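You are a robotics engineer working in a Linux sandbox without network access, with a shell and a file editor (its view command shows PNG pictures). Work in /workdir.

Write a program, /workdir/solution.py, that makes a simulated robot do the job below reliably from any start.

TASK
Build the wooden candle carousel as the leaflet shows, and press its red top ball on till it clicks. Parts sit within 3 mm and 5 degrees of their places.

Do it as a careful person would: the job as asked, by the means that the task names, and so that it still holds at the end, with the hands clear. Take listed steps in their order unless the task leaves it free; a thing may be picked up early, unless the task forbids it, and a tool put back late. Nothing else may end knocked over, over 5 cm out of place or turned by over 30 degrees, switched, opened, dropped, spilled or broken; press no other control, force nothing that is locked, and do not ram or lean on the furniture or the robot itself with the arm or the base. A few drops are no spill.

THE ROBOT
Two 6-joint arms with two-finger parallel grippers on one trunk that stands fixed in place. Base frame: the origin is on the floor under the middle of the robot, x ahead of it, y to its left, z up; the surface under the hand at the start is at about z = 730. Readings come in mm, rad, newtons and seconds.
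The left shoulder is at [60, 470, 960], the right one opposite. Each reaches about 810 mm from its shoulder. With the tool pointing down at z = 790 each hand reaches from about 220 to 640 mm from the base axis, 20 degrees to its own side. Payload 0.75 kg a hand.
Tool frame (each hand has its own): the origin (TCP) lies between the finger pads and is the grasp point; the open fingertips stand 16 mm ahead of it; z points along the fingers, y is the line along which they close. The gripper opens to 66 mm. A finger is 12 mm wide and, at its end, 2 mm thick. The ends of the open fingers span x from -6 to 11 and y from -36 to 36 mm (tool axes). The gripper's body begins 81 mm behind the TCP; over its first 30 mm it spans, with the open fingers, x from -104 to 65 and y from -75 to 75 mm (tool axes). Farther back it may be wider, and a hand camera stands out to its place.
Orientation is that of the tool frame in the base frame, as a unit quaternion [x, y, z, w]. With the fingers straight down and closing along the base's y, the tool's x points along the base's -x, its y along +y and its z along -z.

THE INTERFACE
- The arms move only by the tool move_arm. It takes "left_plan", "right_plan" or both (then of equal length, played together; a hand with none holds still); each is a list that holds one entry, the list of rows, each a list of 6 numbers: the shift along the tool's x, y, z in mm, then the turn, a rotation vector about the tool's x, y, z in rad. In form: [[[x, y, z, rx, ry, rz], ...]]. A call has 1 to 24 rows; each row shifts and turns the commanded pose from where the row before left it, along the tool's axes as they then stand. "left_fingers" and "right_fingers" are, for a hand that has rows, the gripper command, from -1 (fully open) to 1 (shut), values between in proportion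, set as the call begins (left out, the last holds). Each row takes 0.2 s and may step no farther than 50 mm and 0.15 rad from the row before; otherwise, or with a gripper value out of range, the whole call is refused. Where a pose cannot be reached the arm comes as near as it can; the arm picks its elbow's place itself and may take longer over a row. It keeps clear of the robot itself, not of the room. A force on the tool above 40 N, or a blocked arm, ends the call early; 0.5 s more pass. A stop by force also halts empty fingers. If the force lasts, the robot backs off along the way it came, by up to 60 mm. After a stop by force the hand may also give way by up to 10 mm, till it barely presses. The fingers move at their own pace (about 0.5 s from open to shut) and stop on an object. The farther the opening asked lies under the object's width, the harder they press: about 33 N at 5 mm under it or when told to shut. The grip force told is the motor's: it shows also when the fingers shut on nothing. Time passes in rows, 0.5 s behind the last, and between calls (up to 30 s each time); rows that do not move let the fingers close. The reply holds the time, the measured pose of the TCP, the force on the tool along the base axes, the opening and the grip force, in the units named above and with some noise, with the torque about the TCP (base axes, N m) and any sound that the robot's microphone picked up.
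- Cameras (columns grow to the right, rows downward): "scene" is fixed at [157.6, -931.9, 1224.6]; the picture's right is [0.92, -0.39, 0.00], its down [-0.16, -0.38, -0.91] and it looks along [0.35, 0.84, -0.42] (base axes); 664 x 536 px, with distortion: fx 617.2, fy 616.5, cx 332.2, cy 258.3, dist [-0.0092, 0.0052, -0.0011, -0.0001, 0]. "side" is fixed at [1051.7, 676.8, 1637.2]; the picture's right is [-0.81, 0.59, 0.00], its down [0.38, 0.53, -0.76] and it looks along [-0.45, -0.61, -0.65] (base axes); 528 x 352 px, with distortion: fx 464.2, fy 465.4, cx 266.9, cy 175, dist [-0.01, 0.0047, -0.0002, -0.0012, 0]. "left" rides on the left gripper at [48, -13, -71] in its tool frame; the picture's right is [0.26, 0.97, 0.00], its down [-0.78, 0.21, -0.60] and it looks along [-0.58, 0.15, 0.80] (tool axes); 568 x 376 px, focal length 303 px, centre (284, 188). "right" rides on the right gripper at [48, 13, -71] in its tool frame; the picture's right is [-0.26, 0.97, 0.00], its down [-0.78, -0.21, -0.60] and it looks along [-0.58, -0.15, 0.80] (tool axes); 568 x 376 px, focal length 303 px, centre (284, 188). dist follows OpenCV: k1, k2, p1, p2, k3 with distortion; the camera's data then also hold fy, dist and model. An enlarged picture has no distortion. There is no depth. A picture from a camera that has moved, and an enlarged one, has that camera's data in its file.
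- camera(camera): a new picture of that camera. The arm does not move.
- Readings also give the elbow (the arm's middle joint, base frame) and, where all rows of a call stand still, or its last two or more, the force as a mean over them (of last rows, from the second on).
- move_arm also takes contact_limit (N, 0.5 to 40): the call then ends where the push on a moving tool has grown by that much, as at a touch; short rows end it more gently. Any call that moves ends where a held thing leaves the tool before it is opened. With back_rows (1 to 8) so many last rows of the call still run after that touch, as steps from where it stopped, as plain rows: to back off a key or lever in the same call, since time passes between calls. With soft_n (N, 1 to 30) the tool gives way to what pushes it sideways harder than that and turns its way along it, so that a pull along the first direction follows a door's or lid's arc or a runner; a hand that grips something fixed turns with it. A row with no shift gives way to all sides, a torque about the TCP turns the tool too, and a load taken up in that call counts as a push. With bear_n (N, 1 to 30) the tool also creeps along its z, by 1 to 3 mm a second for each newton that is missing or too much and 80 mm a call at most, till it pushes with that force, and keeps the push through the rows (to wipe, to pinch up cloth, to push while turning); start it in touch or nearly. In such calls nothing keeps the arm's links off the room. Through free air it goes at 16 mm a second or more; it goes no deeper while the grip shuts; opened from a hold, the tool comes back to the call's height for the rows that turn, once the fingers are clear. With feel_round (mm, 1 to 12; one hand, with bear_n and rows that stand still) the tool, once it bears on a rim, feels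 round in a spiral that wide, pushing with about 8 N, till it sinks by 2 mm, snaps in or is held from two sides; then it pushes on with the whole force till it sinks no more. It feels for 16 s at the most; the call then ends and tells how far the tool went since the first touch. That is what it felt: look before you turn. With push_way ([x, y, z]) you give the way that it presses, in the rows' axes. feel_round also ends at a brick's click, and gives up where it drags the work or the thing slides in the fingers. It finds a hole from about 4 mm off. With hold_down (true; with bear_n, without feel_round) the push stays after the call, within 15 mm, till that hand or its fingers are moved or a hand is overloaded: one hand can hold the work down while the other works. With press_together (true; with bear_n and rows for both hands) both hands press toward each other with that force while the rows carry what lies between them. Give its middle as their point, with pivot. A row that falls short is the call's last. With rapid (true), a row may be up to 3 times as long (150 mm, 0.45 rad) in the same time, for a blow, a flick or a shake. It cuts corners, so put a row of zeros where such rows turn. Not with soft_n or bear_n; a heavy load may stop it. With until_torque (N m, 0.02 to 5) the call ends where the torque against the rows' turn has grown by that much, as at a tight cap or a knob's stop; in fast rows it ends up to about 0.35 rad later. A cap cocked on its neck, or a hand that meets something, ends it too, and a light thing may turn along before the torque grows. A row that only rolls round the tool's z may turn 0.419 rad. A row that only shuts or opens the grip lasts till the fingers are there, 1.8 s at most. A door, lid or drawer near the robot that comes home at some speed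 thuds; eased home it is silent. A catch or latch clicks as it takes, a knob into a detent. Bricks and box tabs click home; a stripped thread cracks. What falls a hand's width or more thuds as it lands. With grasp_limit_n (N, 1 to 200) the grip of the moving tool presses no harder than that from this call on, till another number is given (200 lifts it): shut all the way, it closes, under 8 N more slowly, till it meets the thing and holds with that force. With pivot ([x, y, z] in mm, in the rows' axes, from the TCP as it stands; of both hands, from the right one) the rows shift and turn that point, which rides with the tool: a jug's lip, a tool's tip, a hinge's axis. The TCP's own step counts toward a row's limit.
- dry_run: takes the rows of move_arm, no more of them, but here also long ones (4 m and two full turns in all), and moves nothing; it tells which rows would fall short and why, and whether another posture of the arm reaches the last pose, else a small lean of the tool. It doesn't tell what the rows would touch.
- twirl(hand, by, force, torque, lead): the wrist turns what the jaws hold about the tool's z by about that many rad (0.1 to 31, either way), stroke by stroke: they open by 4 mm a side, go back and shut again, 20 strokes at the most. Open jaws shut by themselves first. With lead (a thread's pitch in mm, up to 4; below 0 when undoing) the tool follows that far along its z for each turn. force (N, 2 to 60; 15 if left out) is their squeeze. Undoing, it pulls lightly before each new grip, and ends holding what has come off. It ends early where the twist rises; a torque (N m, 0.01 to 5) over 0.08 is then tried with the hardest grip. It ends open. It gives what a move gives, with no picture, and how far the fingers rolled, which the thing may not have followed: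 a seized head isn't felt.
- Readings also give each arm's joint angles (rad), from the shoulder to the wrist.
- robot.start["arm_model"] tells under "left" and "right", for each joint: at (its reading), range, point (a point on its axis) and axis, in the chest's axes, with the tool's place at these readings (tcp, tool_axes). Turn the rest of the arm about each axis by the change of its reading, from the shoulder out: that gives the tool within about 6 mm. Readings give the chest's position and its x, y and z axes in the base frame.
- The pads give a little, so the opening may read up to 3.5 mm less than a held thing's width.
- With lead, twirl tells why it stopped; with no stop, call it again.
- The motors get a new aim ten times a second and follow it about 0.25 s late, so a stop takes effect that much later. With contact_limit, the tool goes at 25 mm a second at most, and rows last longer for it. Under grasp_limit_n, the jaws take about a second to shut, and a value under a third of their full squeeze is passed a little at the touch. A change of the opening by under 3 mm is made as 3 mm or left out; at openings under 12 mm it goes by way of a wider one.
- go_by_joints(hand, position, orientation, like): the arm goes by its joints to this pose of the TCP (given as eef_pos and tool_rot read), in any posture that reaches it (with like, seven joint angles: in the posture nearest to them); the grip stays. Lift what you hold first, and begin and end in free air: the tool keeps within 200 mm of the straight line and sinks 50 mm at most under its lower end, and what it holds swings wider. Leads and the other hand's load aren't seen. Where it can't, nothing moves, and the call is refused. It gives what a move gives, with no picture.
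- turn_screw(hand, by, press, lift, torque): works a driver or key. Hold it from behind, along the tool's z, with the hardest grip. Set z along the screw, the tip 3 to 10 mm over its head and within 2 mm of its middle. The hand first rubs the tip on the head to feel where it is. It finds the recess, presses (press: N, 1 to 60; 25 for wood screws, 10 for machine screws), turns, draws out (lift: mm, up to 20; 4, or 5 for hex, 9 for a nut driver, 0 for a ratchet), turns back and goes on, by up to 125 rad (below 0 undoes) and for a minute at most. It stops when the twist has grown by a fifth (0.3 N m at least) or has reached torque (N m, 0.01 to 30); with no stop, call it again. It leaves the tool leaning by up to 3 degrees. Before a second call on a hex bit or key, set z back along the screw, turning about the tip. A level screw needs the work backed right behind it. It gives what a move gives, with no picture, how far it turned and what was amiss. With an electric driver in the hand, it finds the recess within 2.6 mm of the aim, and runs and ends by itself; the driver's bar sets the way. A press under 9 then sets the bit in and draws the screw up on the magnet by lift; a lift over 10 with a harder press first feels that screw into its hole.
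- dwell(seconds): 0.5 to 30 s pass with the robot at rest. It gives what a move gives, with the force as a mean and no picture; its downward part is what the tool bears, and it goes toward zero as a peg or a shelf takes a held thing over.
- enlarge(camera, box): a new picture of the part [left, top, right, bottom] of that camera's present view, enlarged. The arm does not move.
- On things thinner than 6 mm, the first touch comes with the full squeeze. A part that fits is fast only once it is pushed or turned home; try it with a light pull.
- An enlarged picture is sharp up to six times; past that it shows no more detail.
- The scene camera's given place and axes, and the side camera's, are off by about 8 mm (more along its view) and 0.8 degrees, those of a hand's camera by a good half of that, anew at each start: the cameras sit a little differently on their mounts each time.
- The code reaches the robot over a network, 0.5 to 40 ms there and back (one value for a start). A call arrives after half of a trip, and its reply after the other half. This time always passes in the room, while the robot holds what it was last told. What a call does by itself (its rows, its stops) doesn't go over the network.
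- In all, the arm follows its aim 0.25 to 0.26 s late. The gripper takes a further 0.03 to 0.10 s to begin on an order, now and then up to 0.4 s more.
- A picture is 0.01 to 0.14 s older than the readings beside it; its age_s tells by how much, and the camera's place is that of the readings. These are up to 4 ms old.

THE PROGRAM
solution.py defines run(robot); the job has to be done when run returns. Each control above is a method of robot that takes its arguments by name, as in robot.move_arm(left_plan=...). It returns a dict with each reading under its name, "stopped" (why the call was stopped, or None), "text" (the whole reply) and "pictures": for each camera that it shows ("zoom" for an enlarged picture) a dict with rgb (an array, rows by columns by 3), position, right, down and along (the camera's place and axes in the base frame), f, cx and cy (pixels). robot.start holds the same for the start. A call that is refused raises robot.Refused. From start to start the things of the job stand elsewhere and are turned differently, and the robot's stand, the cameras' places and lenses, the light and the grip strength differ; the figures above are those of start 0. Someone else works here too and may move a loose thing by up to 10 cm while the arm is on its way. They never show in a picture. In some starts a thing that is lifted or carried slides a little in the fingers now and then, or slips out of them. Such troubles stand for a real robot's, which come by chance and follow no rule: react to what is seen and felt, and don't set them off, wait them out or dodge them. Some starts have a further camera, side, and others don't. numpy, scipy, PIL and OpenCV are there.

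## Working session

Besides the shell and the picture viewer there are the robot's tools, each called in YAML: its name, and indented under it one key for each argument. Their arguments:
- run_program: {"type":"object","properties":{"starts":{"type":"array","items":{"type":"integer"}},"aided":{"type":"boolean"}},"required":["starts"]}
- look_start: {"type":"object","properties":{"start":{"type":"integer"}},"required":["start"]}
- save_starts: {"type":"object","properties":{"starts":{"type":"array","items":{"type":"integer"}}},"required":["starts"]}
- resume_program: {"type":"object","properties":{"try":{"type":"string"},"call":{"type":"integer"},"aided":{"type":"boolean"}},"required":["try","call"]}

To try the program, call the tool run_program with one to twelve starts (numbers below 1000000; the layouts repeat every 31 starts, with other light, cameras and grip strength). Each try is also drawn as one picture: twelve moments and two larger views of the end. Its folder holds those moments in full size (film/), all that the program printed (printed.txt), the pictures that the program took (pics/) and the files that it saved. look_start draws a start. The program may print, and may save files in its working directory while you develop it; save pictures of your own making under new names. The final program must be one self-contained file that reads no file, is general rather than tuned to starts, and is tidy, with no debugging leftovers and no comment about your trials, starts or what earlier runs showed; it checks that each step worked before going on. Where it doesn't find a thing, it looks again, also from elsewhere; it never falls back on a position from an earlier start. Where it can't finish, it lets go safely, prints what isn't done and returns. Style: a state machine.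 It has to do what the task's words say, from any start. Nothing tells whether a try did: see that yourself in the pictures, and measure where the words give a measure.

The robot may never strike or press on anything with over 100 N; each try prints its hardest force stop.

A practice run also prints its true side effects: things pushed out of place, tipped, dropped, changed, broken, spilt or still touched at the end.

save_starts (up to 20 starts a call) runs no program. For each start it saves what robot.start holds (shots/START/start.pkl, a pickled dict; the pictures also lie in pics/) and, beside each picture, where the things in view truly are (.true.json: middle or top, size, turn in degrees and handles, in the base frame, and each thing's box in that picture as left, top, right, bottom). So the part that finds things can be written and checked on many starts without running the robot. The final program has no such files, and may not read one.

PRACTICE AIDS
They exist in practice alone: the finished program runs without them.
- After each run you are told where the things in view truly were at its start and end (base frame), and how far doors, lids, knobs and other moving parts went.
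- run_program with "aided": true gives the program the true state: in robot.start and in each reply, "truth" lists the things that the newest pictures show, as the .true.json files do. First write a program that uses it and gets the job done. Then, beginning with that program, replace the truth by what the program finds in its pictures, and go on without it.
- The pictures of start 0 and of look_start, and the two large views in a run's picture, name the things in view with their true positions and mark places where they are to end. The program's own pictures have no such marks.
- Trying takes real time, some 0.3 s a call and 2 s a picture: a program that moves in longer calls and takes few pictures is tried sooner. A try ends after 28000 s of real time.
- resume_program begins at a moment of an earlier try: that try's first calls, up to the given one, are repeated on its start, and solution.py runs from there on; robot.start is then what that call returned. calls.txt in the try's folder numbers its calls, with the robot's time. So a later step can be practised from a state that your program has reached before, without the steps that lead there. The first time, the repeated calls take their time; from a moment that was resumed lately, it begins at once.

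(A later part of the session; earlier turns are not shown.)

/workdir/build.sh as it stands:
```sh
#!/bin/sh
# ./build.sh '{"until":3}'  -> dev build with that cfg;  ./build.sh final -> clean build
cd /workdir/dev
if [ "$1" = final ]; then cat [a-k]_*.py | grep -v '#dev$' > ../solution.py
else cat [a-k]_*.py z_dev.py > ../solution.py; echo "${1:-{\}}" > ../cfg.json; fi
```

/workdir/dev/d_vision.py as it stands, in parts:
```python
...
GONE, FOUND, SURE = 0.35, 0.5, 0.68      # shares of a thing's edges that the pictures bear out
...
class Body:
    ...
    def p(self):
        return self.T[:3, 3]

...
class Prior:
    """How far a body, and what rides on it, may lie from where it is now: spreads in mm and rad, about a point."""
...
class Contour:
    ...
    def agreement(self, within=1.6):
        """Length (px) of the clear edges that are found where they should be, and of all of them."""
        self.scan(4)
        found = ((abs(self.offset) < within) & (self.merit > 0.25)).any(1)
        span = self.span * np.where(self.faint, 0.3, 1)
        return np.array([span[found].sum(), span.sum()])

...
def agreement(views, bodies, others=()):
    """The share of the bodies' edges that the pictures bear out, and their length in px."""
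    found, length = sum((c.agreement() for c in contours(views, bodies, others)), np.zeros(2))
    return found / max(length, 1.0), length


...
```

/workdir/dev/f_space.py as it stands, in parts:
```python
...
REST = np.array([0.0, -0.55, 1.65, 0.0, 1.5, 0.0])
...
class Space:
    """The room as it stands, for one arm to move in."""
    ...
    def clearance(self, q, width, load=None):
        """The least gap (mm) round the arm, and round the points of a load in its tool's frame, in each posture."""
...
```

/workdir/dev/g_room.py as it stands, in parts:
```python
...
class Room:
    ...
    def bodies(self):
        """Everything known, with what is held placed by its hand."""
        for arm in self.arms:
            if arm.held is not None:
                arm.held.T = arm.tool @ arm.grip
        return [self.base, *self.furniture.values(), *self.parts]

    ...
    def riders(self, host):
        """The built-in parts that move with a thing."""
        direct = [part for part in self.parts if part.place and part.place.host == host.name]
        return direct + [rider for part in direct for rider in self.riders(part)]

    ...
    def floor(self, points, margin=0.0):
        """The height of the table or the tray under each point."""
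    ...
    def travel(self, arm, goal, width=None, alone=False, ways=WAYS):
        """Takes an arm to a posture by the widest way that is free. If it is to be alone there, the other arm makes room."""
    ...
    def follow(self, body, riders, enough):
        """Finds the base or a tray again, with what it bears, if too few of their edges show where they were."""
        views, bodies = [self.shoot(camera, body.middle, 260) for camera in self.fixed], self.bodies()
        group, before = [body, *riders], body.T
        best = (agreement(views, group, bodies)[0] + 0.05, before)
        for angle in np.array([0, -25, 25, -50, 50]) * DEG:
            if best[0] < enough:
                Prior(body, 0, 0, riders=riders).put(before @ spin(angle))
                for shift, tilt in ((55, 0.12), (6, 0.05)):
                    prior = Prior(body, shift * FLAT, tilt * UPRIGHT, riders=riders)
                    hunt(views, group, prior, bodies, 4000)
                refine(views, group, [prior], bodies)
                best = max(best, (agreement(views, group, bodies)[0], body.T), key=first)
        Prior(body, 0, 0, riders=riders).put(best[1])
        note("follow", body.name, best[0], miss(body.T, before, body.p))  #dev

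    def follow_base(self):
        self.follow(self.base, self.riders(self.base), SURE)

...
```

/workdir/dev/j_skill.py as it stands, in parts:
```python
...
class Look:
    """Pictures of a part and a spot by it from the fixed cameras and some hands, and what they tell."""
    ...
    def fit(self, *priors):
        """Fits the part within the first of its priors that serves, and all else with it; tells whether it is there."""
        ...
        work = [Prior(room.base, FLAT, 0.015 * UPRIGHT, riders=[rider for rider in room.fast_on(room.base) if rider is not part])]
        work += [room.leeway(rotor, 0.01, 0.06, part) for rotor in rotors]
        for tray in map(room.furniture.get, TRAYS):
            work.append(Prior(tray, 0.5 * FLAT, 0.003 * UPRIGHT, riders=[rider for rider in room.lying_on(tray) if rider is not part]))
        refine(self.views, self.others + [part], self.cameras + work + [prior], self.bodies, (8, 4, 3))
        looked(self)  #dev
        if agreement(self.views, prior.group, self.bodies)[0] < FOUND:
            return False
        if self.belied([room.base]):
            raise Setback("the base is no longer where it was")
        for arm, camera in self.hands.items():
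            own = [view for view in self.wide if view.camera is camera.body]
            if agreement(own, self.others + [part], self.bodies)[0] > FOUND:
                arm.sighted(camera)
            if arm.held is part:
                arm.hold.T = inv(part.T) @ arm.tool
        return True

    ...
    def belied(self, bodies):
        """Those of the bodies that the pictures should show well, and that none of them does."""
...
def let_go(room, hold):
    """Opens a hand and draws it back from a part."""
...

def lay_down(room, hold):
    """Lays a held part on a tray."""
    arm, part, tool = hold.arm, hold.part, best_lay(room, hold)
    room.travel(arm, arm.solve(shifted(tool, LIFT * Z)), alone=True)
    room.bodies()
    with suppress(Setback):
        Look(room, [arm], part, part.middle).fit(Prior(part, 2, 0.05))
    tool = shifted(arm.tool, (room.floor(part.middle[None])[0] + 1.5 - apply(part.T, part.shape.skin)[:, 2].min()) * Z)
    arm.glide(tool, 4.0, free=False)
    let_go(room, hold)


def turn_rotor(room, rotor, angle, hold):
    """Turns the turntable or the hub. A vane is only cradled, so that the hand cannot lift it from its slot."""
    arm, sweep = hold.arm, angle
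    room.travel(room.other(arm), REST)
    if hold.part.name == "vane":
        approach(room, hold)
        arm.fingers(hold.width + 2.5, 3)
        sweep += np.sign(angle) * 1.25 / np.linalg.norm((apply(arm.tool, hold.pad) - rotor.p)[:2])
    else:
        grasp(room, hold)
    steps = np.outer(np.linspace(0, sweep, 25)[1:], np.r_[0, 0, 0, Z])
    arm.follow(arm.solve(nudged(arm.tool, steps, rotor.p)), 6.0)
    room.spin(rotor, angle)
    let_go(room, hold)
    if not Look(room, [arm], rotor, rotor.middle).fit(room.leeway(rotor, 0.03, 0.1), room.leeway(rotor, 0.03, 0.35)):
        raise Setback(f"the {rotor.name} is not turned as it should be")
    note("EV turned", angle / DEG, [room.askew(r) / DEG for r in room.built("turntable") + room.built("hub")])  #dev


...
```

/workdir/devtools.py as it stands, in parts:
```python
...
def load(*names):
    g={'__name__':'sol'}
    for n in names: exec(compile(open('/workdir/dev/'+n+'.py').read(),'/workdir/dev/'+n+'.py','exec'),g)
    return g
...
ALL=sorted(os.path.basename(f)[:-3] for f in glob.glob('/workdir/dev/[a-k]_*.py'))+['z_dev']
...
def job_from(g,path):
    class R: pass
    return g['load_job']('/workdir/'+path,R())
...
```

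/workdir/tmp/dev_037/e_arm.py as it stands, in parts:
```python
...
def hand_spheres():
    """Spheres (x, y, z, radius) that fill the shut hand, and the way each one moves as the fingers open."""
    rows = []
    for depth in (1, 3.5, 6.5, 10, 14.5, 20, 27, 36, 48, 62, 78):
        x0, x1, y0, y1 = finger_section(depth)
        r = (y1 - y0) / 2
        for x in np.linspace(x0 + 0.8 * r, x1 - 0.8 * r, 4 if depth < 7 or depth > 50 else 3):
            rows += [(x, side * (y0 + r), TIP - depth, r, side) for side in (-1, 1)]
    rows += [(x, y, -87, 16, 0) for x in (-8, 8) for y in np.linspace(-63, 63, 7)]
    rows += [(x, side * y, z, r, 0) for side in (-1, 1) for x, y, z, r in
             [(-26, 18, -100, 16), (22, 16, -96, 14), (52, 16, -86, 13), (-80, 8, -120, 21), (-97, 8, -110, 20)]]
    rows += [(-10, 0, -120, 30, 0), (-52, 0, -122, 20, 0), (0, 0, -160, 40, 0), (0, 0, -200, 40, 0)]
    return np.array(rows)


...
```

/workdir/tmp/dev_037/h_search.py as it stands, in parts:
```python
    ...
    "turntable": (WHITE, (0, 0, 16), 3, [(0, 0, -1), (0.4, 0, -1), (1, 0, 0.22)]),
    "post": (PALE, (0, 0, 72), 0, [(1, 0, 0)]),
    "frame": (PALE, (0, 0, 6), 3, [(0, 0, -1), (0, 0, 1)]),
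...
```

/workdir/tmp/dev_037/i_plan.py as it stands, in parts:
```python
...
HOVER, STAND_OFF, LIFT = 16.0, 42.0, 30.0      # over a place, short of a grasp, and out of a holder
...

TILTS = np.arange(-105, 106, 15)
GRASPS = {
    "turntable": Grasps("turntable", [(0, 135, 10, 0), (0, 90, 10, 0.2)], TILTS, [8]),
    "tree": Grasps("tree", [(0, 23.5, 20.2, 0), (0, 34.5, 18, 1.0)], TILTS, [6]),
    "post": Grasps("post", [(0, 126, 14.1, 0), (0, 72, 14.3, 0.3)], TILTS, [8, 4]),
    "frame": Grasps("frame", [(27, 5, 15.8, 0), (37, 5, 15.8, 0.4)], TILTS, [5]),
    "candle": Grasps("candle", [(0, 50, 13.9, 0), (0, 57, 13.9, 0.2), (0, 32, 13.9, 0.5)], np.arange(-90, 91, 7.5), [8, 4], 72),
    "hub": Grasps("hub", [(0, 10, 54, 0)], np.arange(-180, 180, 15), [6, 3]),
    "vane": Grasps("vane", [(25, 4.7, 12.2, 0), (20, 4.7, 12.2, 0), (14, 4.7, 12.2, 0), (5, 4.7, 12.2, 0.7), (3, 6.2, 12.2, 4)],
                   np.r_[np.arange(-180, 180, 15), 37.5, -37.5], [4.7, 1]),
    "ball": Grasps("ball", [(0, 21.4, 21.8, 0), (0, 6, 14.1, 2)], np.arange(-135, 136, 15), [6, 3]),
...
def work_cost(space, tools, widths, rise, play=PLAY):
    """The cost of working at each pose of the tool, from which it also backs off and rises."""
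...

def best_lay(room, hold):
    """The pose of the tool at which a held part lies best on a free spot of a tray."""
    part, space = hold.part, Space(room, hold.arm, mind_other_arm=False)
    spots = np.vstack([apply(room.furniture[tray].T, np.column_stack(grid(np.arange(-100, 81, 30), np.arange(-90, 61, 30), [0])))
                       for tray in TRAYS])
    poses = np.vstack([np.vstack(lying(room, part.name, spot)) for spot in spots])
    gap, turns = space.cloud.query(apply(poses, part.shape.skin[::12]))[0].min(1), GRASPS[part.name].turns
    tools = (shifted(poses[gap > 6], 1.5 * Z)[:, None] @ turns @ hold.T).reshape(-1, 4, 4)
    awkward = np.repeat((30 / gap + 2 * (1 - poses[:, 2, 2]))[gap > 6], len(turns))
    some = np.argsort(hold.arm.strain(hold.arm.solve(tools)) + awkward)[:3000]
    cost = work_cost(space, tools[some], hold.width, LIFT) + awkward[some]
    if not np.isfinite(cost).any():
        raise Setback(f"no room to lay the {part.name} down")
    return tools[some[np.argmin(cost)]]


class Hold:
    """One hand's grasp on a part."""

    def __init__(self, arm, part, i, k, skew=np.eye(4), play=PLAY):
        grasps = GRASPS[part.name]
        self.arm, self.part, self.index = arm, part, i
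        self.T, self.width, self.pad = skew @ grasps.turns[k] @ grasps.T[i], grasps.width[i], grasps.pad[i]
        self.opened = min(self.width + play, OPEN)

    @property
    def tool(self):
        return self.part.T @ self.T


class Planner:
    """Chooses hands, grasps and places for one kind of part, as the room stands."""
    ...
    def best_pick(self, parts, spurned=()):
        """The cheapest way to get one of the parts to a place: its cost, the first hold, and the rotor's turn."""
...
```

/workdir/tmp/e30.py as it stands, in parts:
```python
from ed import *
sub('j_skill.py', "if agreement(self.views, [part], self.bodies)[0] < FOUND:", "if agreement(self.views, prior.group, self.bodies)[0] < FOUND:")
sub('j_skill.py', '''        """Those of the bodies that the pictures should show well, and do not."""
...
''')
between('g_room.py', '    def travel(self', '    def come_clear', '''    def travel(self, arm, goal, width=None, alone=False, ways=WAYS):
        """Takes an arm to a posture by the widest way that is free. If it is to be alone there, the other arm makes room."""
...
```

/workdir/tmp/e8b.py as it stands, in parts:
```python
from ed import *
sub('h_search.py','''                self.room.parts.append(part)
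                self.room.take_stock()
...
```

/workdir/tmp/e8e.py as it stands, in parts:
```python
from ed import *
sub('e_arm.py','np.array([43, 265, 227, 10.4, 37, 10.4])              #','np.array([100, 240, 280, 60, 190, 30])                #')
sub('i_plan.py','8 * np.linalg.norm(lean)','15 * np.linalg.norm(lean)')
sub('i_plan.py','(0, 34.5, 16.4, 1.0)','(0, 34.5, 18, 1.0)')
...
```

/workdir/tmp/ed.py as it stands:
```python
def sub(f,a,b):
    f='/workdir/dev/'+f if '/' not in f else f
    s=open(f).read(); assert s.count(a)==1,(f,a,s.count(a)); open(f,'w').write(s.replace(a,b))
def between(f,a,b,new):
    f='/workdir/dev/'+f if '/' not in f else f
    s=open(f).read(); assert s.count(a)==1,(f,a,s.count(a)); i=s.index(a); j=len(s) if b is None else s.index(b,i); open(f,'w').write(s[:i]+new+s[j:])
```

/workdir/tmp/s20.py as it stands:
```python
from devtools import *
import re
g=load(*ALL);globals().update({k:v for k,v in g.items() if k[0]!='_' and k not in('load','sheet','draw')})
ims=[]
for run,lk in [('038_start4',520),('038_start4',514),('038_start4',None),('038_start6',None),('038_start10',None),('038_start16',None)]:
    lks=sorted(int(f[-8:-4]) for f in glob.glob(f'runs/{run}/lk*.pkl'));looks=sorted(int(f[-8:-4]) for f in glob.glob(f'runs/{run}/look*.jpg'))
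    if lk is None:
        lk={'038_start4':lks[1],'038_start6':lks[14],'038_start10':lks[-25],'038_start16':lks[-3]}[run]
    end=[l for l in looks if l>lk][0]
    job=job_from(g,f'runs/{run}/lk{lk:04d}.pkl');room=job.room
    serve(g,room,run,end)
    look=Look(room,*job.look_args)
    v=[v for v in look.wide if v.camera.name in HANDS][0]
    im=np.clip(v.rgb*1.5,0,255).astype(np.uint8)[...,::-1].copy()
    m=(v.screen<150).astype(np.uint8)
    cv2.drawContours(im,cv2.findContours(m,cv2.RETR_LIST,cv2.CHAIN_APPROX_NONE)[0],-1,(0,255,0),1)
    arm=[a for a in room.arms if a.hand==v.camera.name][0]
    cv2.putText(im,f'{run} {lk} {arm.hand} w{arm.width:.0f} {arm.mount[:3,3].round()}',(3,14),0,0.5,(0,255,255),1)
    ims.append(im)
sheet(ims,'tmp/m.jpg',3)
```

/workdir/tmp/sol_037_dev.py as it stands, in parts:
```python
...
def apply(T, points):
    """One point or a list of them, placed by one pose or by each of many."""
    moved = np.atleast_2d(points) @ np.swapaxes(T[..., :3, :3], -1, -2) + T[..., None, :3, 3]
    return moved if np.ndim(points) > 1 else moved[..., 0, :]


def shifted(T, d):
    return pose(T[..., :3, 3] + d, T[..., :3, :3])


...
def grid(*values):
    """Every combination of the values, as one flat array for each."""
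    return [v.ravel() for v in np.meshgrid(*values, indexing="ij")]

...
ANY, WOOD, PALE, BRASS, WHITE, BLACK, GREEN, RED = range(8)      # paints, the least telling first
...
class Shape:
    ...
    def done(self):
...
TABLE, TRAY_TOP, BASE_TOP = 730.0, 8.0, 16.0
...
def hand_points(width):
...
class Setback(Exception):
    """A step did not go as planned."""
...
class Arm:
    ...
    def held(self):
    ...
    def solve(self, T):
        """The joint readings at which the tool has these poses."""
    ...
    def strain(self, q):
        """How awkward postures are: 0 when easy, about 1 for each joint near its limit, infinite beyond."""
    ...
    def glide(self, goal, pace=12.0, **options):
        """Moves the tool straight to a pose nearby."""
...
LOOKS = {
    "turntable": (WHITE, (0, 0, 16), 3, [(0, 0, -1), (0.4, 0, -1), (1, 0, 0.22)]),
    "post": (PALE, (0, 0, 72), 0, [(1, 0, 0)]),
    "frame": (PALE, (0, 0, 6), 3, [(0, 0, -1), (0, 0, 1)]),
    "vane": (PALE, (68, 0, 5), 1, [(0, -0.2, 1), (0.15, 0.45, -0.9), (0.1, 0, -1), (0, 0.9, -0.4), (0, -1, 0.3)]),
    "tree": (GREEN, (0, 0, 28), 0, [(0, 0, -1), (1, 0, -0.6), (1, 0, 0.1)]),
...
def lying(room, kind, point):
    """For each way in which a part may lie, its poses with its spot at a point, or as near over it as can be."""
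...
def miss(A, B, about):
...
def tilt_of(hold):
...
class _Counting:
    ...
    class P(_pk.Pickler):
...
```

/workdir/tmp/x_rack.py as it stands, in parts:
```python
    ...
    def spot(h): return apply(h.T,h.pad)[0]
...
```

View /workdir/tmp/m.jpg

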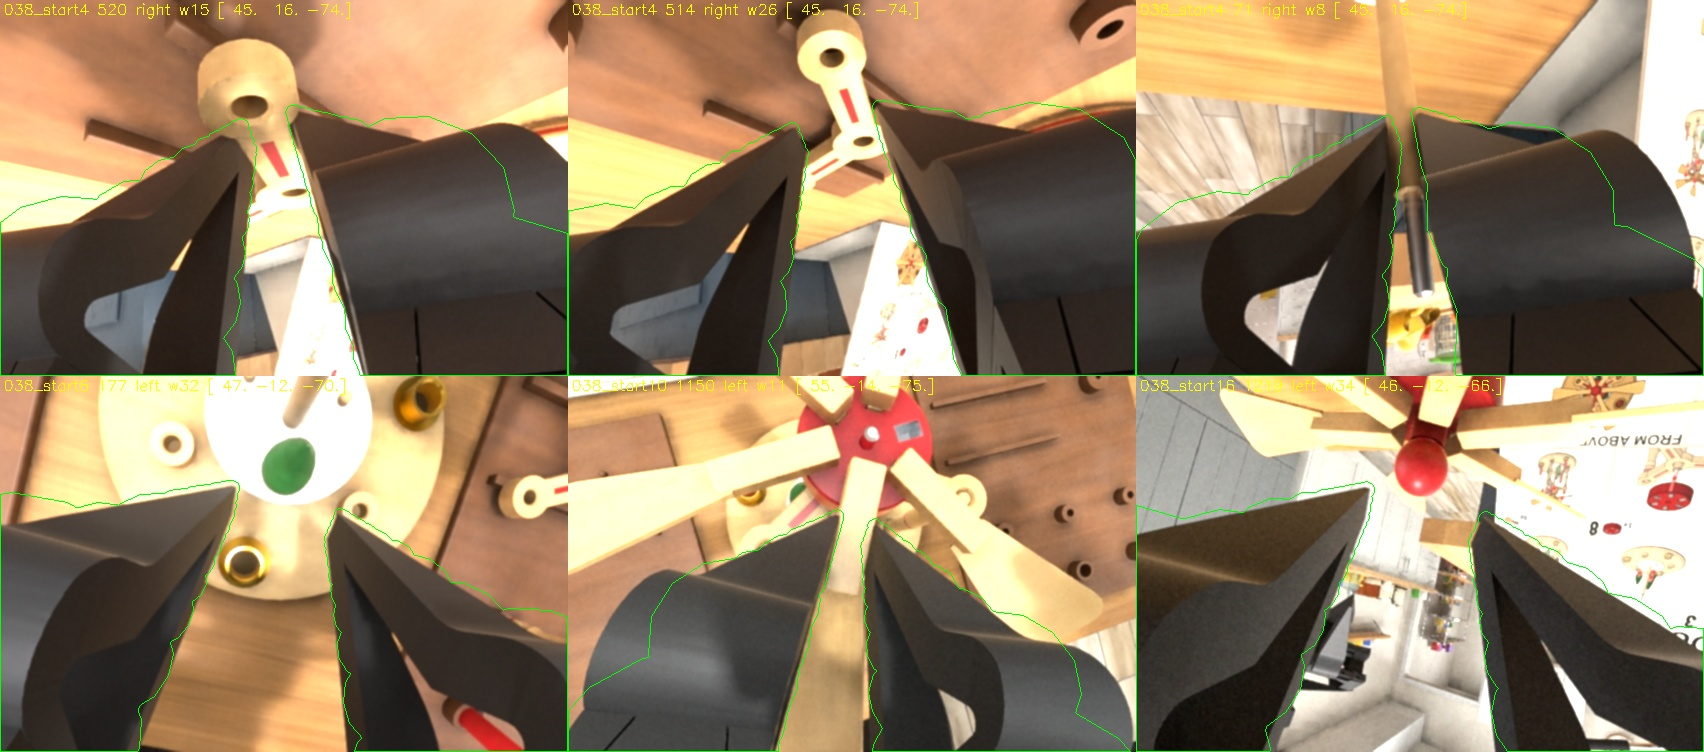

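```bash
cd /workdir/tmp && cat > e31.py <<'E'
from ed import *
sub('e_arm.py', '''    rows += [(x, y, -87, 16, 0)''', '''    rows += [(21, side * 24, -53, 6.5, side) for side in (-1, 1)]
    rows += [(x, y, -87, 16, 0)''')
E
python3 e31.py && cd .. && ./py tmp/s20.py
```

```text
(no output)
```

View /workdir/tmp/m.jpg

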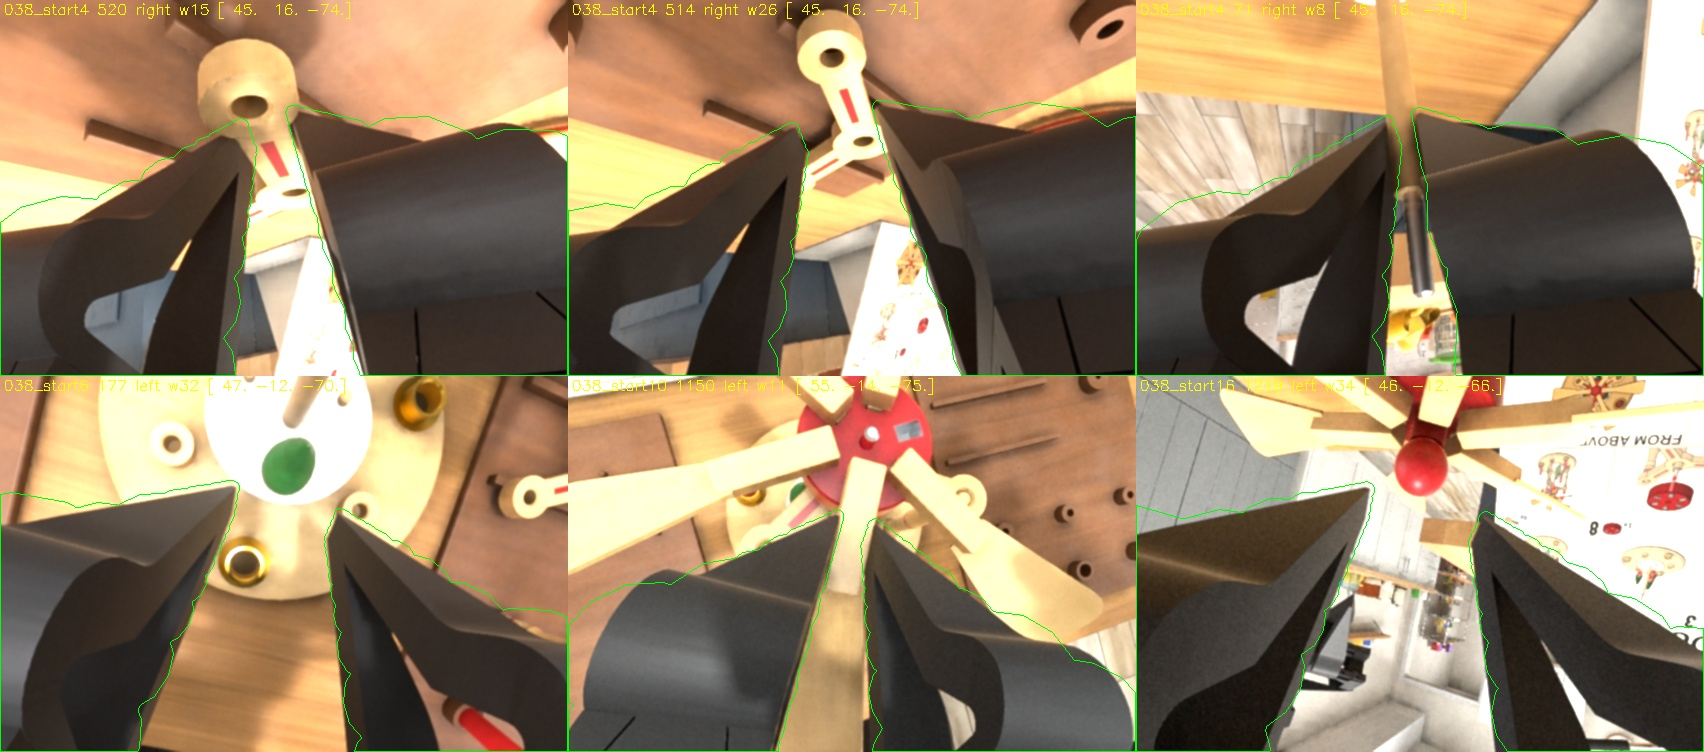

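```bash
cd /workdir/tmp && cat > e32.py <<'E'
from ed import *
sub('g_room.py', '''        """Finds the base or a tray again, with what it bears, if too few of their edges show where they were."""
''', '''        """Finds the base or a tray again, with what it bears, if too few of their edges show where they were.

        Tells whether they are seen to have stayed."""
''')
sub('g_room.py', '''                best = max(best, (agreement(views, group, bodies)[0], body.T), key=first)
''', '''                share, length = agreement(views, group, bodies)
                best = max(best, (share * (share > FOUND and length > 300), body.T), key=first)
''')
sub('g_room.py', '''miss(body.T, before, body.p))  #dev
''', '''miss(body.T, before, body.p))  #dev
        return best[0] > FOUND and abs(apply(body.T, body.shape.skin) - apply(before, body.shape.skin)).max() < 2
''')
sub('g_room.py', "        self.follow(self.base, self.riders(self.base), SURE)", "        return self.follow(self.base, self.riders(self.base), SURE)")
sub('j_skill.py', "        if self.belied([room.base]):\n", "        if self.belied([room.base]) and not room.follow_base():\n")
between('i_plan.py', 'def best_lay', 'class Hold', '''def best_lay(room, hold):
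    """The pose of the tool at which a held part lies best on a free and level spot."""
    part, turns, space = hold.part, GRASPS[hold.part.name].turns, Space(room, hold.arm, mind_other_arm=False)
    spots = np.column_stack(grid(np.arange(240, 640, 30), room.base.p[1] + np.arange(-450, 451, 30), [TABLE + TRAY_TOP]))
    spots = spots[(space.cloud.query(spots)[0] > 20) & (np.linalg.norm(spots - room.base.p, axis=1) > 110)]
    poses = np.vstack([np.vstack(lying(room, part.name, spot)) for spot in spots])
    poses = poses[np.random.default_rng(0).permutation(len(poses))[:min(6000, 100000 // len(turns))]]
    points = apply(poses, part.shape.skin[::12])
    level = np.ptp(room.floor(points.reshape(-1, 3), 6).reshape(len(poses), -1), axis=1) == 0
    gap = level * np.minimum(space.cloud.query(points, distance_upper_bound=40)[0].min(1), 40)
    poses, gap = poses[gap > 6], gap[gap > 6]
    tools = (shifted(poses, 1.5 * Z)[:, None] @ turns @ hold.T).reshape(-1, 4, 4)
    awkward = np.repeat(30 / gap + 2 * (1 - poses[:, 2, 2]) + np.linalg.norm(poses[:, :3, 3] - part.p, axis=1) / 400, len(turns))
    cost = hold.arm.strain(hold.arm.solve(tools)) + awkward
    for some in np.array_split(np.argsort(cost)[:np.isfinite(cost).sum()], 12):
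        cost = work_cost(space, tools[some], hold.width, LIFT) + awkward[some] if len(some) else []
        if np.isfinite(cost).any():
            return tools[some[np.argmin(cost)]]
    raise Setback(f"no room to lay the {part.name} down")


''')
E
python3 e32.py && cd .. && cat > tmp/r12.py <<'E'
from devtools import *
import resource
g=load(*ALL);globals().update({k:v for k,v in g.items() if k[0]!='_' and k not in('load','sheet','draw')})
for run in sys.argv[1:]:
  seen=set()
  for f in sorted(glob.glob(f'runs/{run}/ck*_carry.pkl')):
    job=job_from(g,f);room=job.room;arm=[a for a in room.arms if a.held][0]
    key=(arm.held.name,arm.hand,arm.hold.index)
    if key in seen: continue
    seen.add(key);t=time.time()
    try:
        T=best_lay(room,arm.hold);P=T@arm.grip;out=f'{P[:3,3].round()} up{P[2,2]:.1f}'
    except Setback as e: out='!!! '+str(e)
    print(run[4:],f[-14:-10],*key,tilt_of(arm.hold),out,'%.1fs'%(time.time()-t))
print(resource.getrusage(0).ru_maxrss/1e3,'MB')
E
./py tmp/r12.py 038_start4 038_start10 037_start45
```

```text
start4 0076 turntable right 44 -30 [ 630. -186.  732.] up1.0 1.1s
start4 0140 tree left 4 -45 [480.  84. 740.] up1.0 2.6s
start4 0227 tree right 19 -45 [270. 145. 732.] up1.0 1.6s
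start4 0310 post right 20 45 [ 608. -431.  747.] up0.0 1.3s
start4 0380 post right 12 -16 !!! no room to lay the post down 1.0s
start4 0432 post right 18 30 [ 518. -431.  747.] up0.0 1.1s
start10 0077 turntable right 55 -15 [ 570. -483.  732.] up1.0 1.0s
start10 0135 tree left 10 45 [270. 147. 732.] up1.0 1.2s
start10 0187 tree left 4 -45 [360.  26. 732.] up1.0 2.8s
start10 0327 post right 20 46 [ 518. -369.  747.] up0.0 1.1s
start10 0390 post right 12 -14 !!! no room to lay the post down 1.1s
start10 0439 post right 18 30 [ 467. -232.  747.] up-0.0 0.5s
start10 0491 frame right 21 -30 !!! no room to lay the frame down 0.5s
start10 0575 candle left 59 -59 [ 390. -124.  732.] up1.0 2.4s
start10 0651 candle right 34 38 [ 330. -454.  731.] up1.0 1.3s
start10 0694 candle right 32 30 [ 330. -244.  740.] up1.0 1.3s
start10 0752 hub right 86 -30 [360. 115. 740.] up1.0 0.3s
start10 0805 vane left 120 -45 [592. 371. 745.] up1.0 0.6s
start10 0959 vane left 36 -44 [458. 372. 745.] up1.0 0.6s
start10 1054 vane left 119 -30 [544. 474. 745.] up1.0 0.6s
start10 1121 vane left 133 37 [308. 371. 745.] up1.0 0.6s
start10 1202 vane left 38 -46 [548. 372. 745.] up1.0 0.6s
start10 1295 ball left 12 -45 [390. 145. 740.] up1.0 2.0s
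start45 0077 turntable right 41 -30 [ 630. -443.  731.] up1.0 1.0s
start45 0132 tree left 9 29 [510. 427. 732.] up1.0 2.8s
start45 0186 tree left 4 -46 [480. 457. 731.] up1.0 3.2s
start45 0321 post right 22 60 [ 343. -304.  747.] up0.0 1.4s
start45 0374 post right 12 -15 !!! no room to lay the post down 1.1s
start45 0428 post right 20 45 [ 518. -329.  747.] up0.0 0.9s
start45 0488 frame right 21 -30 !!! no room to lay the frame down 0.5s
start45 0578 candle right 34 38 [ 330. -413.  731.] up1.0 0.9s
start45 0648 candle left 12 -44 [ 300. -142.  731.] up1.0 3.0s
start45 0761 hub left 86 -30 [390. 158. 740.] up1.0 0.4s
start45 0823 vane left 52 -15 [562. 502. 745.] up1.0 0.9s
start45 0878 vane left 56 -37 [578. 414. 745.] up1.0 0.7s
start45 0949 vane left 120 -45 [592. 502. 745.] up1.0 0.6s
start45 1093 vane left 58 -37 [292. 292. 745.] up1.0 0.7s
start45 1162 vane right 134 -40 [258. 195. 745.] up1.0 0.6s
start45 1281 ball left 14 -27 [390. 188. 740.] up1.0 2.3s
260.652 MB
```

```bash
cd /workdir && cat > tmp/r13.py <<'E'
from devtools import *
g=load(*ALL);globals().update({k:v for k,v in g.items() if k[0]!='_' and k not in('load','sheet','draw')})
job=job_from(g,'runs/038_start10/ck0491_carry.pkl');room=job.room;arm=[a for a in room.arms if a.held][0];hold=arm.hold
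part, turns, space = hold.part, GRASPS[hold.part.name].turns, Space(room, hold.arm, mind_other_arm=False)
print(part.shape.skin.min(0),part.shape.skin.max(0),hold.T.round(2),hold.width)
for spot in ([300,-60,738.],[400,-480,738.]):
  P=lying(room,'frame',np.array(spot))[0]
  tools=(shifted(P,1.5*Z)[:,None]@turns@hold.T).reshape(-1,4,4)
  q=arm.solve(tools);print(P[0,:3,3],arm.strain(q).round(1),space.clearance(np.nan_to_num(q),hold.width+12).round(1))
  print(apply(tools[0],hand_points(28))[:,2].min())
E
./py tmp/r13.py
```

```text
[-40.84 -62.19   0.  ] [70.   62.19 10.  ] [[ -0.43  -0.87   0.25 -19.67]
 [ -0.75   0.5    0.43 -33.97]
 [ -0.5   -0.01  -0.87  15.91]
 [  0.     0.     0.     1.  ]] 15.8
[300. -60. 730.] [inf 0.1 0.1 0.9 0.9 0.1 0.1 inf 0.1 0.1 inf 0.1 0.1 inf 0.1 0.1 1.2 1. ] [0.4 0.4 0.4 0.4 0.4 0.4 0.4 0.4 0.4 0.4 0.4 0.4 0.4 0.4 0.4 0.4 0.4 0.4]
730.3984851096664
[ 400. -480.  730.] [0.1 inf 0.2 0.1 inf 1.3 0.1 1.1 inf 0.1 0.4 inf 0.5 0.2 2.1 1.4 0.1 0.4] [ 0.4  0.4 -0.4  0.4  0.4 -1.5  0.4  0.4  0.4  0.4  0.4  0.4  0.4  0.4  0.4  0.4 -3.7  0.4]
730.3984851096664
```

```bash
cd /workdir/tmp && cat > e33.py <<'E'
from ed import *
between('i_plan.py', 'def best_lay', 'class Hold', '''def best_lay(room, hold):
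    """The pose of the tool at which a held part is best let go, just over a free and level spot."""
    part, turns, space = hold.part, GRASPS[hold.part.name].turns, Space(room, hold.arm, mind_other_arm=False)
    spots = np.column_stack(grid(np.arange(240, 640, 30), room.base.p[1] + np.arange(-450, 451, 30), [TABLE + TRAY_TOP]))
    spots = spots[(space.cloud.query(spots)[0] > 20) & (np.linalg.norm(spots - room.base.p, axis=1) > 110)]
    poses = np.vstack([shifted(way, fall * Z) for spot in spots for way in lying(room, part.name, spot) for fall in (1.5, 5)])
    poses = np.random.default_rng(0).permutation(poses)[:min(6000, 100000 // len(turns))]
    points = apply(poses, part.shape.skin[::12])
    floors = room.floor(points.reshape(-1, 3), 6).reshape(len(poses), -1)
    gap = np.minimum(space.cloud.query(points, distance_upper_bound=40)[0].min(1), 40)
    heights = points[..., 2] - floors
    awkward = 30 / gap + 2 * (1 - poses[:, 2, 2]) + heights.mean(1) / 20 + heights.min(1) / 8 + np.linalg.norm(poses[:, :3, 3] - part.p, axis=1) / 400
    free = (gap > 6) & (np.ptp(floors, axis=1) == 0)
    tools, awkward = (poses[free, None] @ turns @ hold.T).reshape(-1, 4, 4), np.repeat(awkward[free], len(turns))
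    guess = hold.arm.strain(hold.arm.solve(tools)) + awkward
    order = np.argsort(guess)[:np.isfinite(guess).sum()]
    for k in range(0, len(order), 2000):
        some = order[k:k + 2000]
        cost = work_cost(space, tools[some], hold.width, LIFT) + awkward[some]
        if np.isfinite(cost).any():
            return tools[some[np.argmin(cost)]]
    raise Setback(f"no room to lay the {part.name} down")


''')
between('j_skill.py', 'def lay_down', 'def turn_rotor', '''def lay_down(room, hold):
    """Lays a held part on a tray or the table."""
    arm, part, tool = hold.arm, hold.part, best_lay(room, hold)
    lowest = apply(tool @ arm.grip, part.shape.skin)[:, 2].min()
    room.travel(arm, arm.solve(shifted(tool, LIFT * Z)), alone=True)
    room.bodies()
    with suppress(Setback):
        Look(room, [arm], part, part.middle).fit(Prior(part, 2, 0.05))
    arm.glide(shifted(arm.tool, (lowest - apply(part.T, part.shape.skin)[:, 2].min()) * Z), 4.0, free=False)
    let_go(room, hold)


''')
sub('h_search.py', '"post": (PALE, (0, 0, 72), 0, [(1, 0, 0)]),', '"post": (PALE, (0, 0, 72), 0, [(1, 0, 0), (1, 0, -0.35)]),')
sub('i_plan.py', '(37, 5, 15.8, 0.4)], TILTS, [5]),', '(37, 5, 15.8, 0.4)], TILTS, [5, 1.5]),')
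E
python3 e33.py && cd .. && ./py tmp/r12.py 038_start10 037_start45 | grep "post\|frame\|MB\|!!!\|turnt"; cat tmp/p1.py | head -40
```

```text
start10 0077 turntable right 55 -15 [ 570. -483.  732.] up1.0 2.7s
start10 0327 post right 20 46 [ 446. -425.  735.] up0.3 1.0s
start10 0390 post right 12 -14 [ 312. -356.  735.] up0.3 0.8s
start10 0439 post right 18 30 [ 312. -250.  735.] up0.3 0.7s
start10 0491 frame right 21 -30 [ 540. -483.  735.] up1.0 1.1s
start45 0077 turntable right 41 -30 [ 630. -443.  731.] up1.0 3.1s
start45 0321 post right 22 60 [ 442. -399.  735.] up0.3 1.1s
start45 0374 post right 12 -15 [ 386. -384.  735.] up0.3 0.7s
start45 0428 post right 20 45 [ 312. -180.  735.] up0.3 0.8s
start45 0488 frame right 21 -30 [ 600. -443.  735.] up1.0 1.1s
281.352 MB
from devtools import *
t=time.time();g=load(*ALL);globals().update(g)
def tilt(T): return int(round(np.arctan2(np.hypot(T[0,2],T[1,2]),-T[2,2])/DEG))*(1 if T[2,0]>0 else -1)
def off(room,r): return wrap(heading(inv(room.seat(r.place))@r.T),ROTORS[r.name])
def turn_by(room,r,a):
    txt=''
    for _ in range(4):
        if abs(a)<0.02: break
        d,h=best_stroke(room,r,a)
        if h is None: return txt+'!noturn'
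        room.spin(r,d);a-=d;txt+='@%s%d'%(h.arm.hand[0].upper(),round(d/DEG))
    return txt
for s in map(int,sys.argv[1].split(',')):
    room,_=room_from(g,s);B=[Body(n,SHAPES[n],T) for n,T in pickle.load(open(f'tmp/layout{s}.pkl','rb'))]
    room.base=B[0];room.furniture={b.name:b for b in B[1:4]};room.parts=B[4:]
    for a in room.arms: a.q=REST.copy()
    out=[];t=time.time();last=None
    for place in PLACES:
        txt='' if place.kind==last else '| '+place.kind[:2]+' ';last=place.kind
        if place.kind in('post','ball'):
            r=room.built('turntable' if place.kind=='post' else 'hub')[0];txt+=turn_by(room,r,-room.askew(r))
        loose=[p for p in room.parts if p.name==place.kind and not p.place]
        pl=Planner(room,place.kind,True);cost,hold,angle=pl.best_pick(loose)
        if angle and np.isfinite(cost):
            txt+=turn_by(room,room.built(place.host)[0],angle);pl=Planner(room,place.kind);cost,hold,_=pl.best_pick(loose)
        if np.isinf(cost):
            out.append(txt+'FAIL');loose[0].place=pl.places[0];loose[0].T=room.seat(pl.places[0]);continue
        arm=hold.arm;arm.hold=hold;txt+='%s%d'%(arm.hand[0].upper(),tilt(hold.T));pl=Planner(room,place.kind)
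        c,pc,turnT=pl.best_seat(arm);h=pl.best_handover([(0,hold)],c)
        if h[1]:
            arm.hold=None;arm=h[3].arm;arm.hold=h[3];txt+='>%d'%tilt(h[3].T);c,pc,turnT=pl.best_seat(arm)
        if np.isinf(c): txt+='!seat'
        arm.hold=None;hold.part.place=pc;hold.part.T=room.seat(pc);out.append(txt+'(%.0f)'%cost)
    print(s,room.base.p[:2].round(),'%.0fs'%(time.time()-t),' '.join(out),flush=True)
```

```bash
cd /workdir && sed -i 's|heights.mean(1) / 20|heights.mean(1) / 12|' dev/i_plan.py && cat > tmp/p5.py <<'E'
from devtools import *
g=load(*ALL);globals().update({k:v for k,v in g.items() if k[0]!='_' and k not in('load','sheet','draw')})
rng=np.random.default_rng(int(sys.argv[2]));done=set()
for f in sorted(glob.glob(f'runs/{sys.argv[1]}/ck*_fetch.pkl'))[::-1]:
    job=job_from(g,f);room=job.room;part=job.plan.part;kind=part.name
    if kind in done or len(sys.argv)>3 and kind not in sys.argv[3]: continue
    done.add(kind)
    for a in room.arms: a.q=REST.copy()
    out=[];t=time.time()
    for w,down in enumerate(LOOKS[kind][3]):
        res=[]
        while len(res)<4:
            spot=room.base.p+[rng.uniform(-200,120),rng.uniform(-330,330),0]
            way=lying(room,kind,spot)[w];part.T=way[rng.integers(len(way))]
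            pts=apply(part.T,part.shape.skin);sp=Space(room,room.arms[0],[part],False)
            if sp.cloud.query(pts)[0].min()<3 or np.ptp(room.floor(pts))>0 or np.linalg.norm((spot-room.base.p)[:2])<95: continue
            cost,hold,angle=Planner(room,kind,True).best_pick([part])
            res.append('%.0f'%cost+('' if cost<25 else str((spot-room.base.p)[:2].round().astype(int))))
        out.append(f'{down}:'+','.join(res))
    print(kind,'%.0fs'%(time.time()-t),' | '.join(out),flush=True)
E
timeout 570 ./py tmp/p5.py 038_start10 0 "turntable tree post frame hub ball" & timeout 570 ./py tmp/p5.py 038_start10 0 "candle vane"; wait
```

```text
ball 15s (0, 0, -1):2,2,2,2 | (1, 0, -0.2):3,10,3,3
hub 39s (0, 0, -1):2,2,2,2 | (0, 0, 1):11,11,11,11
frame 4s (0, 0, -1):4,4,4,4 | (0, 0, 1):inf[-198 -117],inf[-165   82],inf[-196  -44],inf[-136  -45]
post 32s (1, 0, 0):5,4,6,4 | (1, 0, -0.35):1,1,1,1
vane 116s (0, -0.2, 1):18,16,16,20 | (0.15, 0.45, -0.9):6,12,5,7 | (0.1, 0, -1):9,7,4,3 | (0, 0.9, -0.4):12,inf[-128  -91],14,14 | (0, -1, 0.3):35[ -17 -268],30[ -75 -281],29[ -12 -249],27[ 19 214]
tree 54s (0, 0, -1):1,1,1,2 | (1, 0, -0.6):2,3,1,1 | (1, 0, 0.1):13,8,11,inf[-123 -151]
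turntable 63s (0, 0, -1):0,0,0,0 | (0.4, 0, -1):0,1,0,0 | (1, 0, 0.22):2,8,3,5
candle 201s (0, 0, -1):1,1,1,1 | (1, 0, 0):6,6,25,6
```

```bash
cd /workdir && python3 - <<'E'
import sys; sys.path.insert(0,'tmp')
from ed import *
sub('i_plan.py', 'TILTS = np.arange(-105, 106, 15)', 'TILTS, ALL_ROUND = np.arange(-105, 106, 15), np.arange(-180, 180, 15)')
sub('i_plan.py', '(37, 5, 15.8, 0.4)], TILTS, [5, 1.5]),', '(37, 5, 15.8, 0.4)], ALL_ROUND, [5, 1.5]),')
sub('i_plan.py', '[(0, 10, 54, 0)], np.arange(-180, 180, 15), [6, 3]', '[(0, 10, 54, 0)], ALL_ROUND, [6, 3]')
sub('i_plan.py', 'np.r_[np.arange(-180, 180, 15), 37.5, -37.5]', 'np.r_[ALL_ROUND, 37.5, -37.5]')
E
timeout 570 ./py tmp/p5.py 038_start10 0 "frame" & timeout 500 ./py tmp/p5.py 038_start6 1 "frame post"; wait
```

```text
frame 41s (0, 0, -1):4,5,4,4 | (0, 0, 1):12,12,12,12
frame 44s (0, 0, -1):3,3,3,3 | (0, 0, 1):12,12,12,12
post 36s (1, 0, 0):10,5,4,4 | (1, 0, -0.35):1,1,2,1
```

```bash
cd /workdir && ls runs/038_start4/ck052* && ./build.sh '{"until":8,"states":40,"resume":"runs/038_start4/ck0522_recover.pkl","state":"put_aside"}' && python3 -m py_compile solution.py && sed -n 520,524p runs/038_start4/calls.txt | cut -c1-120
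```

```text
runs/038_start4/ck0522_recover.pkl
runs/038_start4/ck0527_recover.pkl
520 554.6 s move_arm
521 554.6 s enlarge
522 555.6 s enlarge
523 557.2 s dwell
524 557.3 s enlarge
```

resume_program:
  try: "038_start4"
  call: 522

```text
start 4: the program ran to its end; ended at 2104 s after 629 calls; force stops 0; side effects: cc frame on the floor; picture: runs/039_start4/film.png
truly, at the start (base frame, mm): carousel base middle [485.0, -100.0, 744.0], turned -90.0 degrees; carousel turntable middle [672.0, -293.0, 820.0], turned 62.0 degrees; little fir tree middle [510.0, 107.0, 767.0], turned -90.0 degrees; turned post middle [420.0, -272.0, 811.0], turned -90.0 degrees; small red candle middle [355.0, -272.0, 773.0], turned -90.0 degrees; little fir tree middle [304.0, 201.0, 759.0], turned -35.0 degrees; turned post middle [420.0, -352.0, 811.0], turned -90.0 degrees; small red candle middle [355.0, -352.0, 773.0], turned -90.0 degrees; little fir tree middle [570.0, 80.0, 767.0], turned -90.0 degrees; turned post middle [420.0, -432.0, 811.0], turned -90.0 degrees; small red candle middle [355.0, -432.0, 773.0], turned -90.0 degrees; three-armed top frame middle [542.0, -300.0, 751.0], turned -90.0 degrees; vane hub middle [370.0, 80.0, 747.0], turned -90.0 degrees; wooden vane middle [350.0, 210.0, 756.0], turned -90.0 degrees; wooden vane middle [396.0, 210.0, 756.0], turned -90.0 degrees; wooden vane middle [442.0, 210.0, 756.0], turned -90.0 degrees
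truly, at the end (base frame, mm): carousel base middle [485.0, -100.0, 744.0], turned -90.0 degrees; carousel turntable middle [485.0, -100.0, 838.0], turned 30.0 degrees; little fir tree middle [459.0, -100.0, 795.0], turned -136.0 degrees; turned post middle [457.0, -49.0, 821.0], turned 105.0 degrees; small red candle middle [355.0, -272.0, 773.0], turned -90.0 degrees; little fir tree middle [498.0, -122.0, 795.0], turned 2.0 degrees; turned post middle [456.0, -150.0, 820.0], turned -120.0 degrees; small red candle middle [355.0, -352.0, 773.0], turned -90.0 degrees; little fir tree middle [498.0, -77.0, 795.0], turned -167.0 degrees; turned post middle [543.0, -100.0, 820.0], turned -121.0 degrees; small red candle middle [355.0, -432.0, 773.0], turned -90.0 degrees; three-armed top frame middle [1196.0, -568.0, 33.0], turned 6.0 degrees; vane hub middle [369.0, 81.0, 747.0], turned -90.0 degrees; wooden vane middle [350.0, 211.0, 756.0], turned -90.0 degrees; wooden vane middle [396.0, 211.0, 756.0], turned -90.0 degrees; wooden vane middle [442.0, 211.0, 756.0], turned -90.0 degrees
Stopped, as a frame is not to be found. Not built in: frame, candle, candle, candle, hub, vane, vane, vane, vane, vane, vane, ball
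```

```bash
cd /workdir && V='review\|locate' ./lg 039_start4 0 24; sed -n 522,535p runs/039_start4/calls.txt | cut -c1-200; ls runs/039_start4/look*
```

```text
522 ===== put_aside
526 look frame 0.90 sc0.86/770 ri0.92/682 ri0.91/857 low 0.85/1129 stand tray sd [0.53 0.63 0.22]
528 said right ['heard: thud thud']
529 SETBACK the frame had to be laid down
529 ===== recover
530 ===== search
534 follow base 0.85 [0.0 0.0 0.0 -0.0 -0.0 -0.0]
536 follow stand tray 0.93 [0.0 0.0 -0.0 0.0 0.0 0.0]
538 follow rack tray 0.94 [0.0 -0.0 -0.0 0.0 0.0 0.0]
575 missing ['frame']
602 missing ['frame']
630 missing ['frame']
630 ===== choose
630 SETBACK a frame is not to be found
630 ===== recover
631 ===== search
635 follow base 0.85 [0.0 0.0 0.0 -0.0 0.0 0.0]
637 follow stand tray 0.95 [0.0 0.0 0.0 -0.0 -0.0 0.0]
639 follow rack tray 0.94 [0.0 0.0 0.0 0.0 -0.0 0.0]
673 missing ['frame']
702 missing ['frame']
732 missing ['frame']
732 ===== choose
732 SETBACK a frame is not to be found
522 555.6 s enlarge
523 559.2 s move_arm
524 559.2 s enlarge
525 559.3 s enlarge
526 559.4 s enlarge
527 562.5 s move_arm
528 563.8 s move_arm
529 565.7 s move_arm
530 566.7 s dwell
531 570.7 s move_arm
532 574.6 s move_arm
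533 574.6 s enlarge
534 574.7 s enlarge
535 574.8 s enlarge
runs/039_start4/look0526.jpg
```

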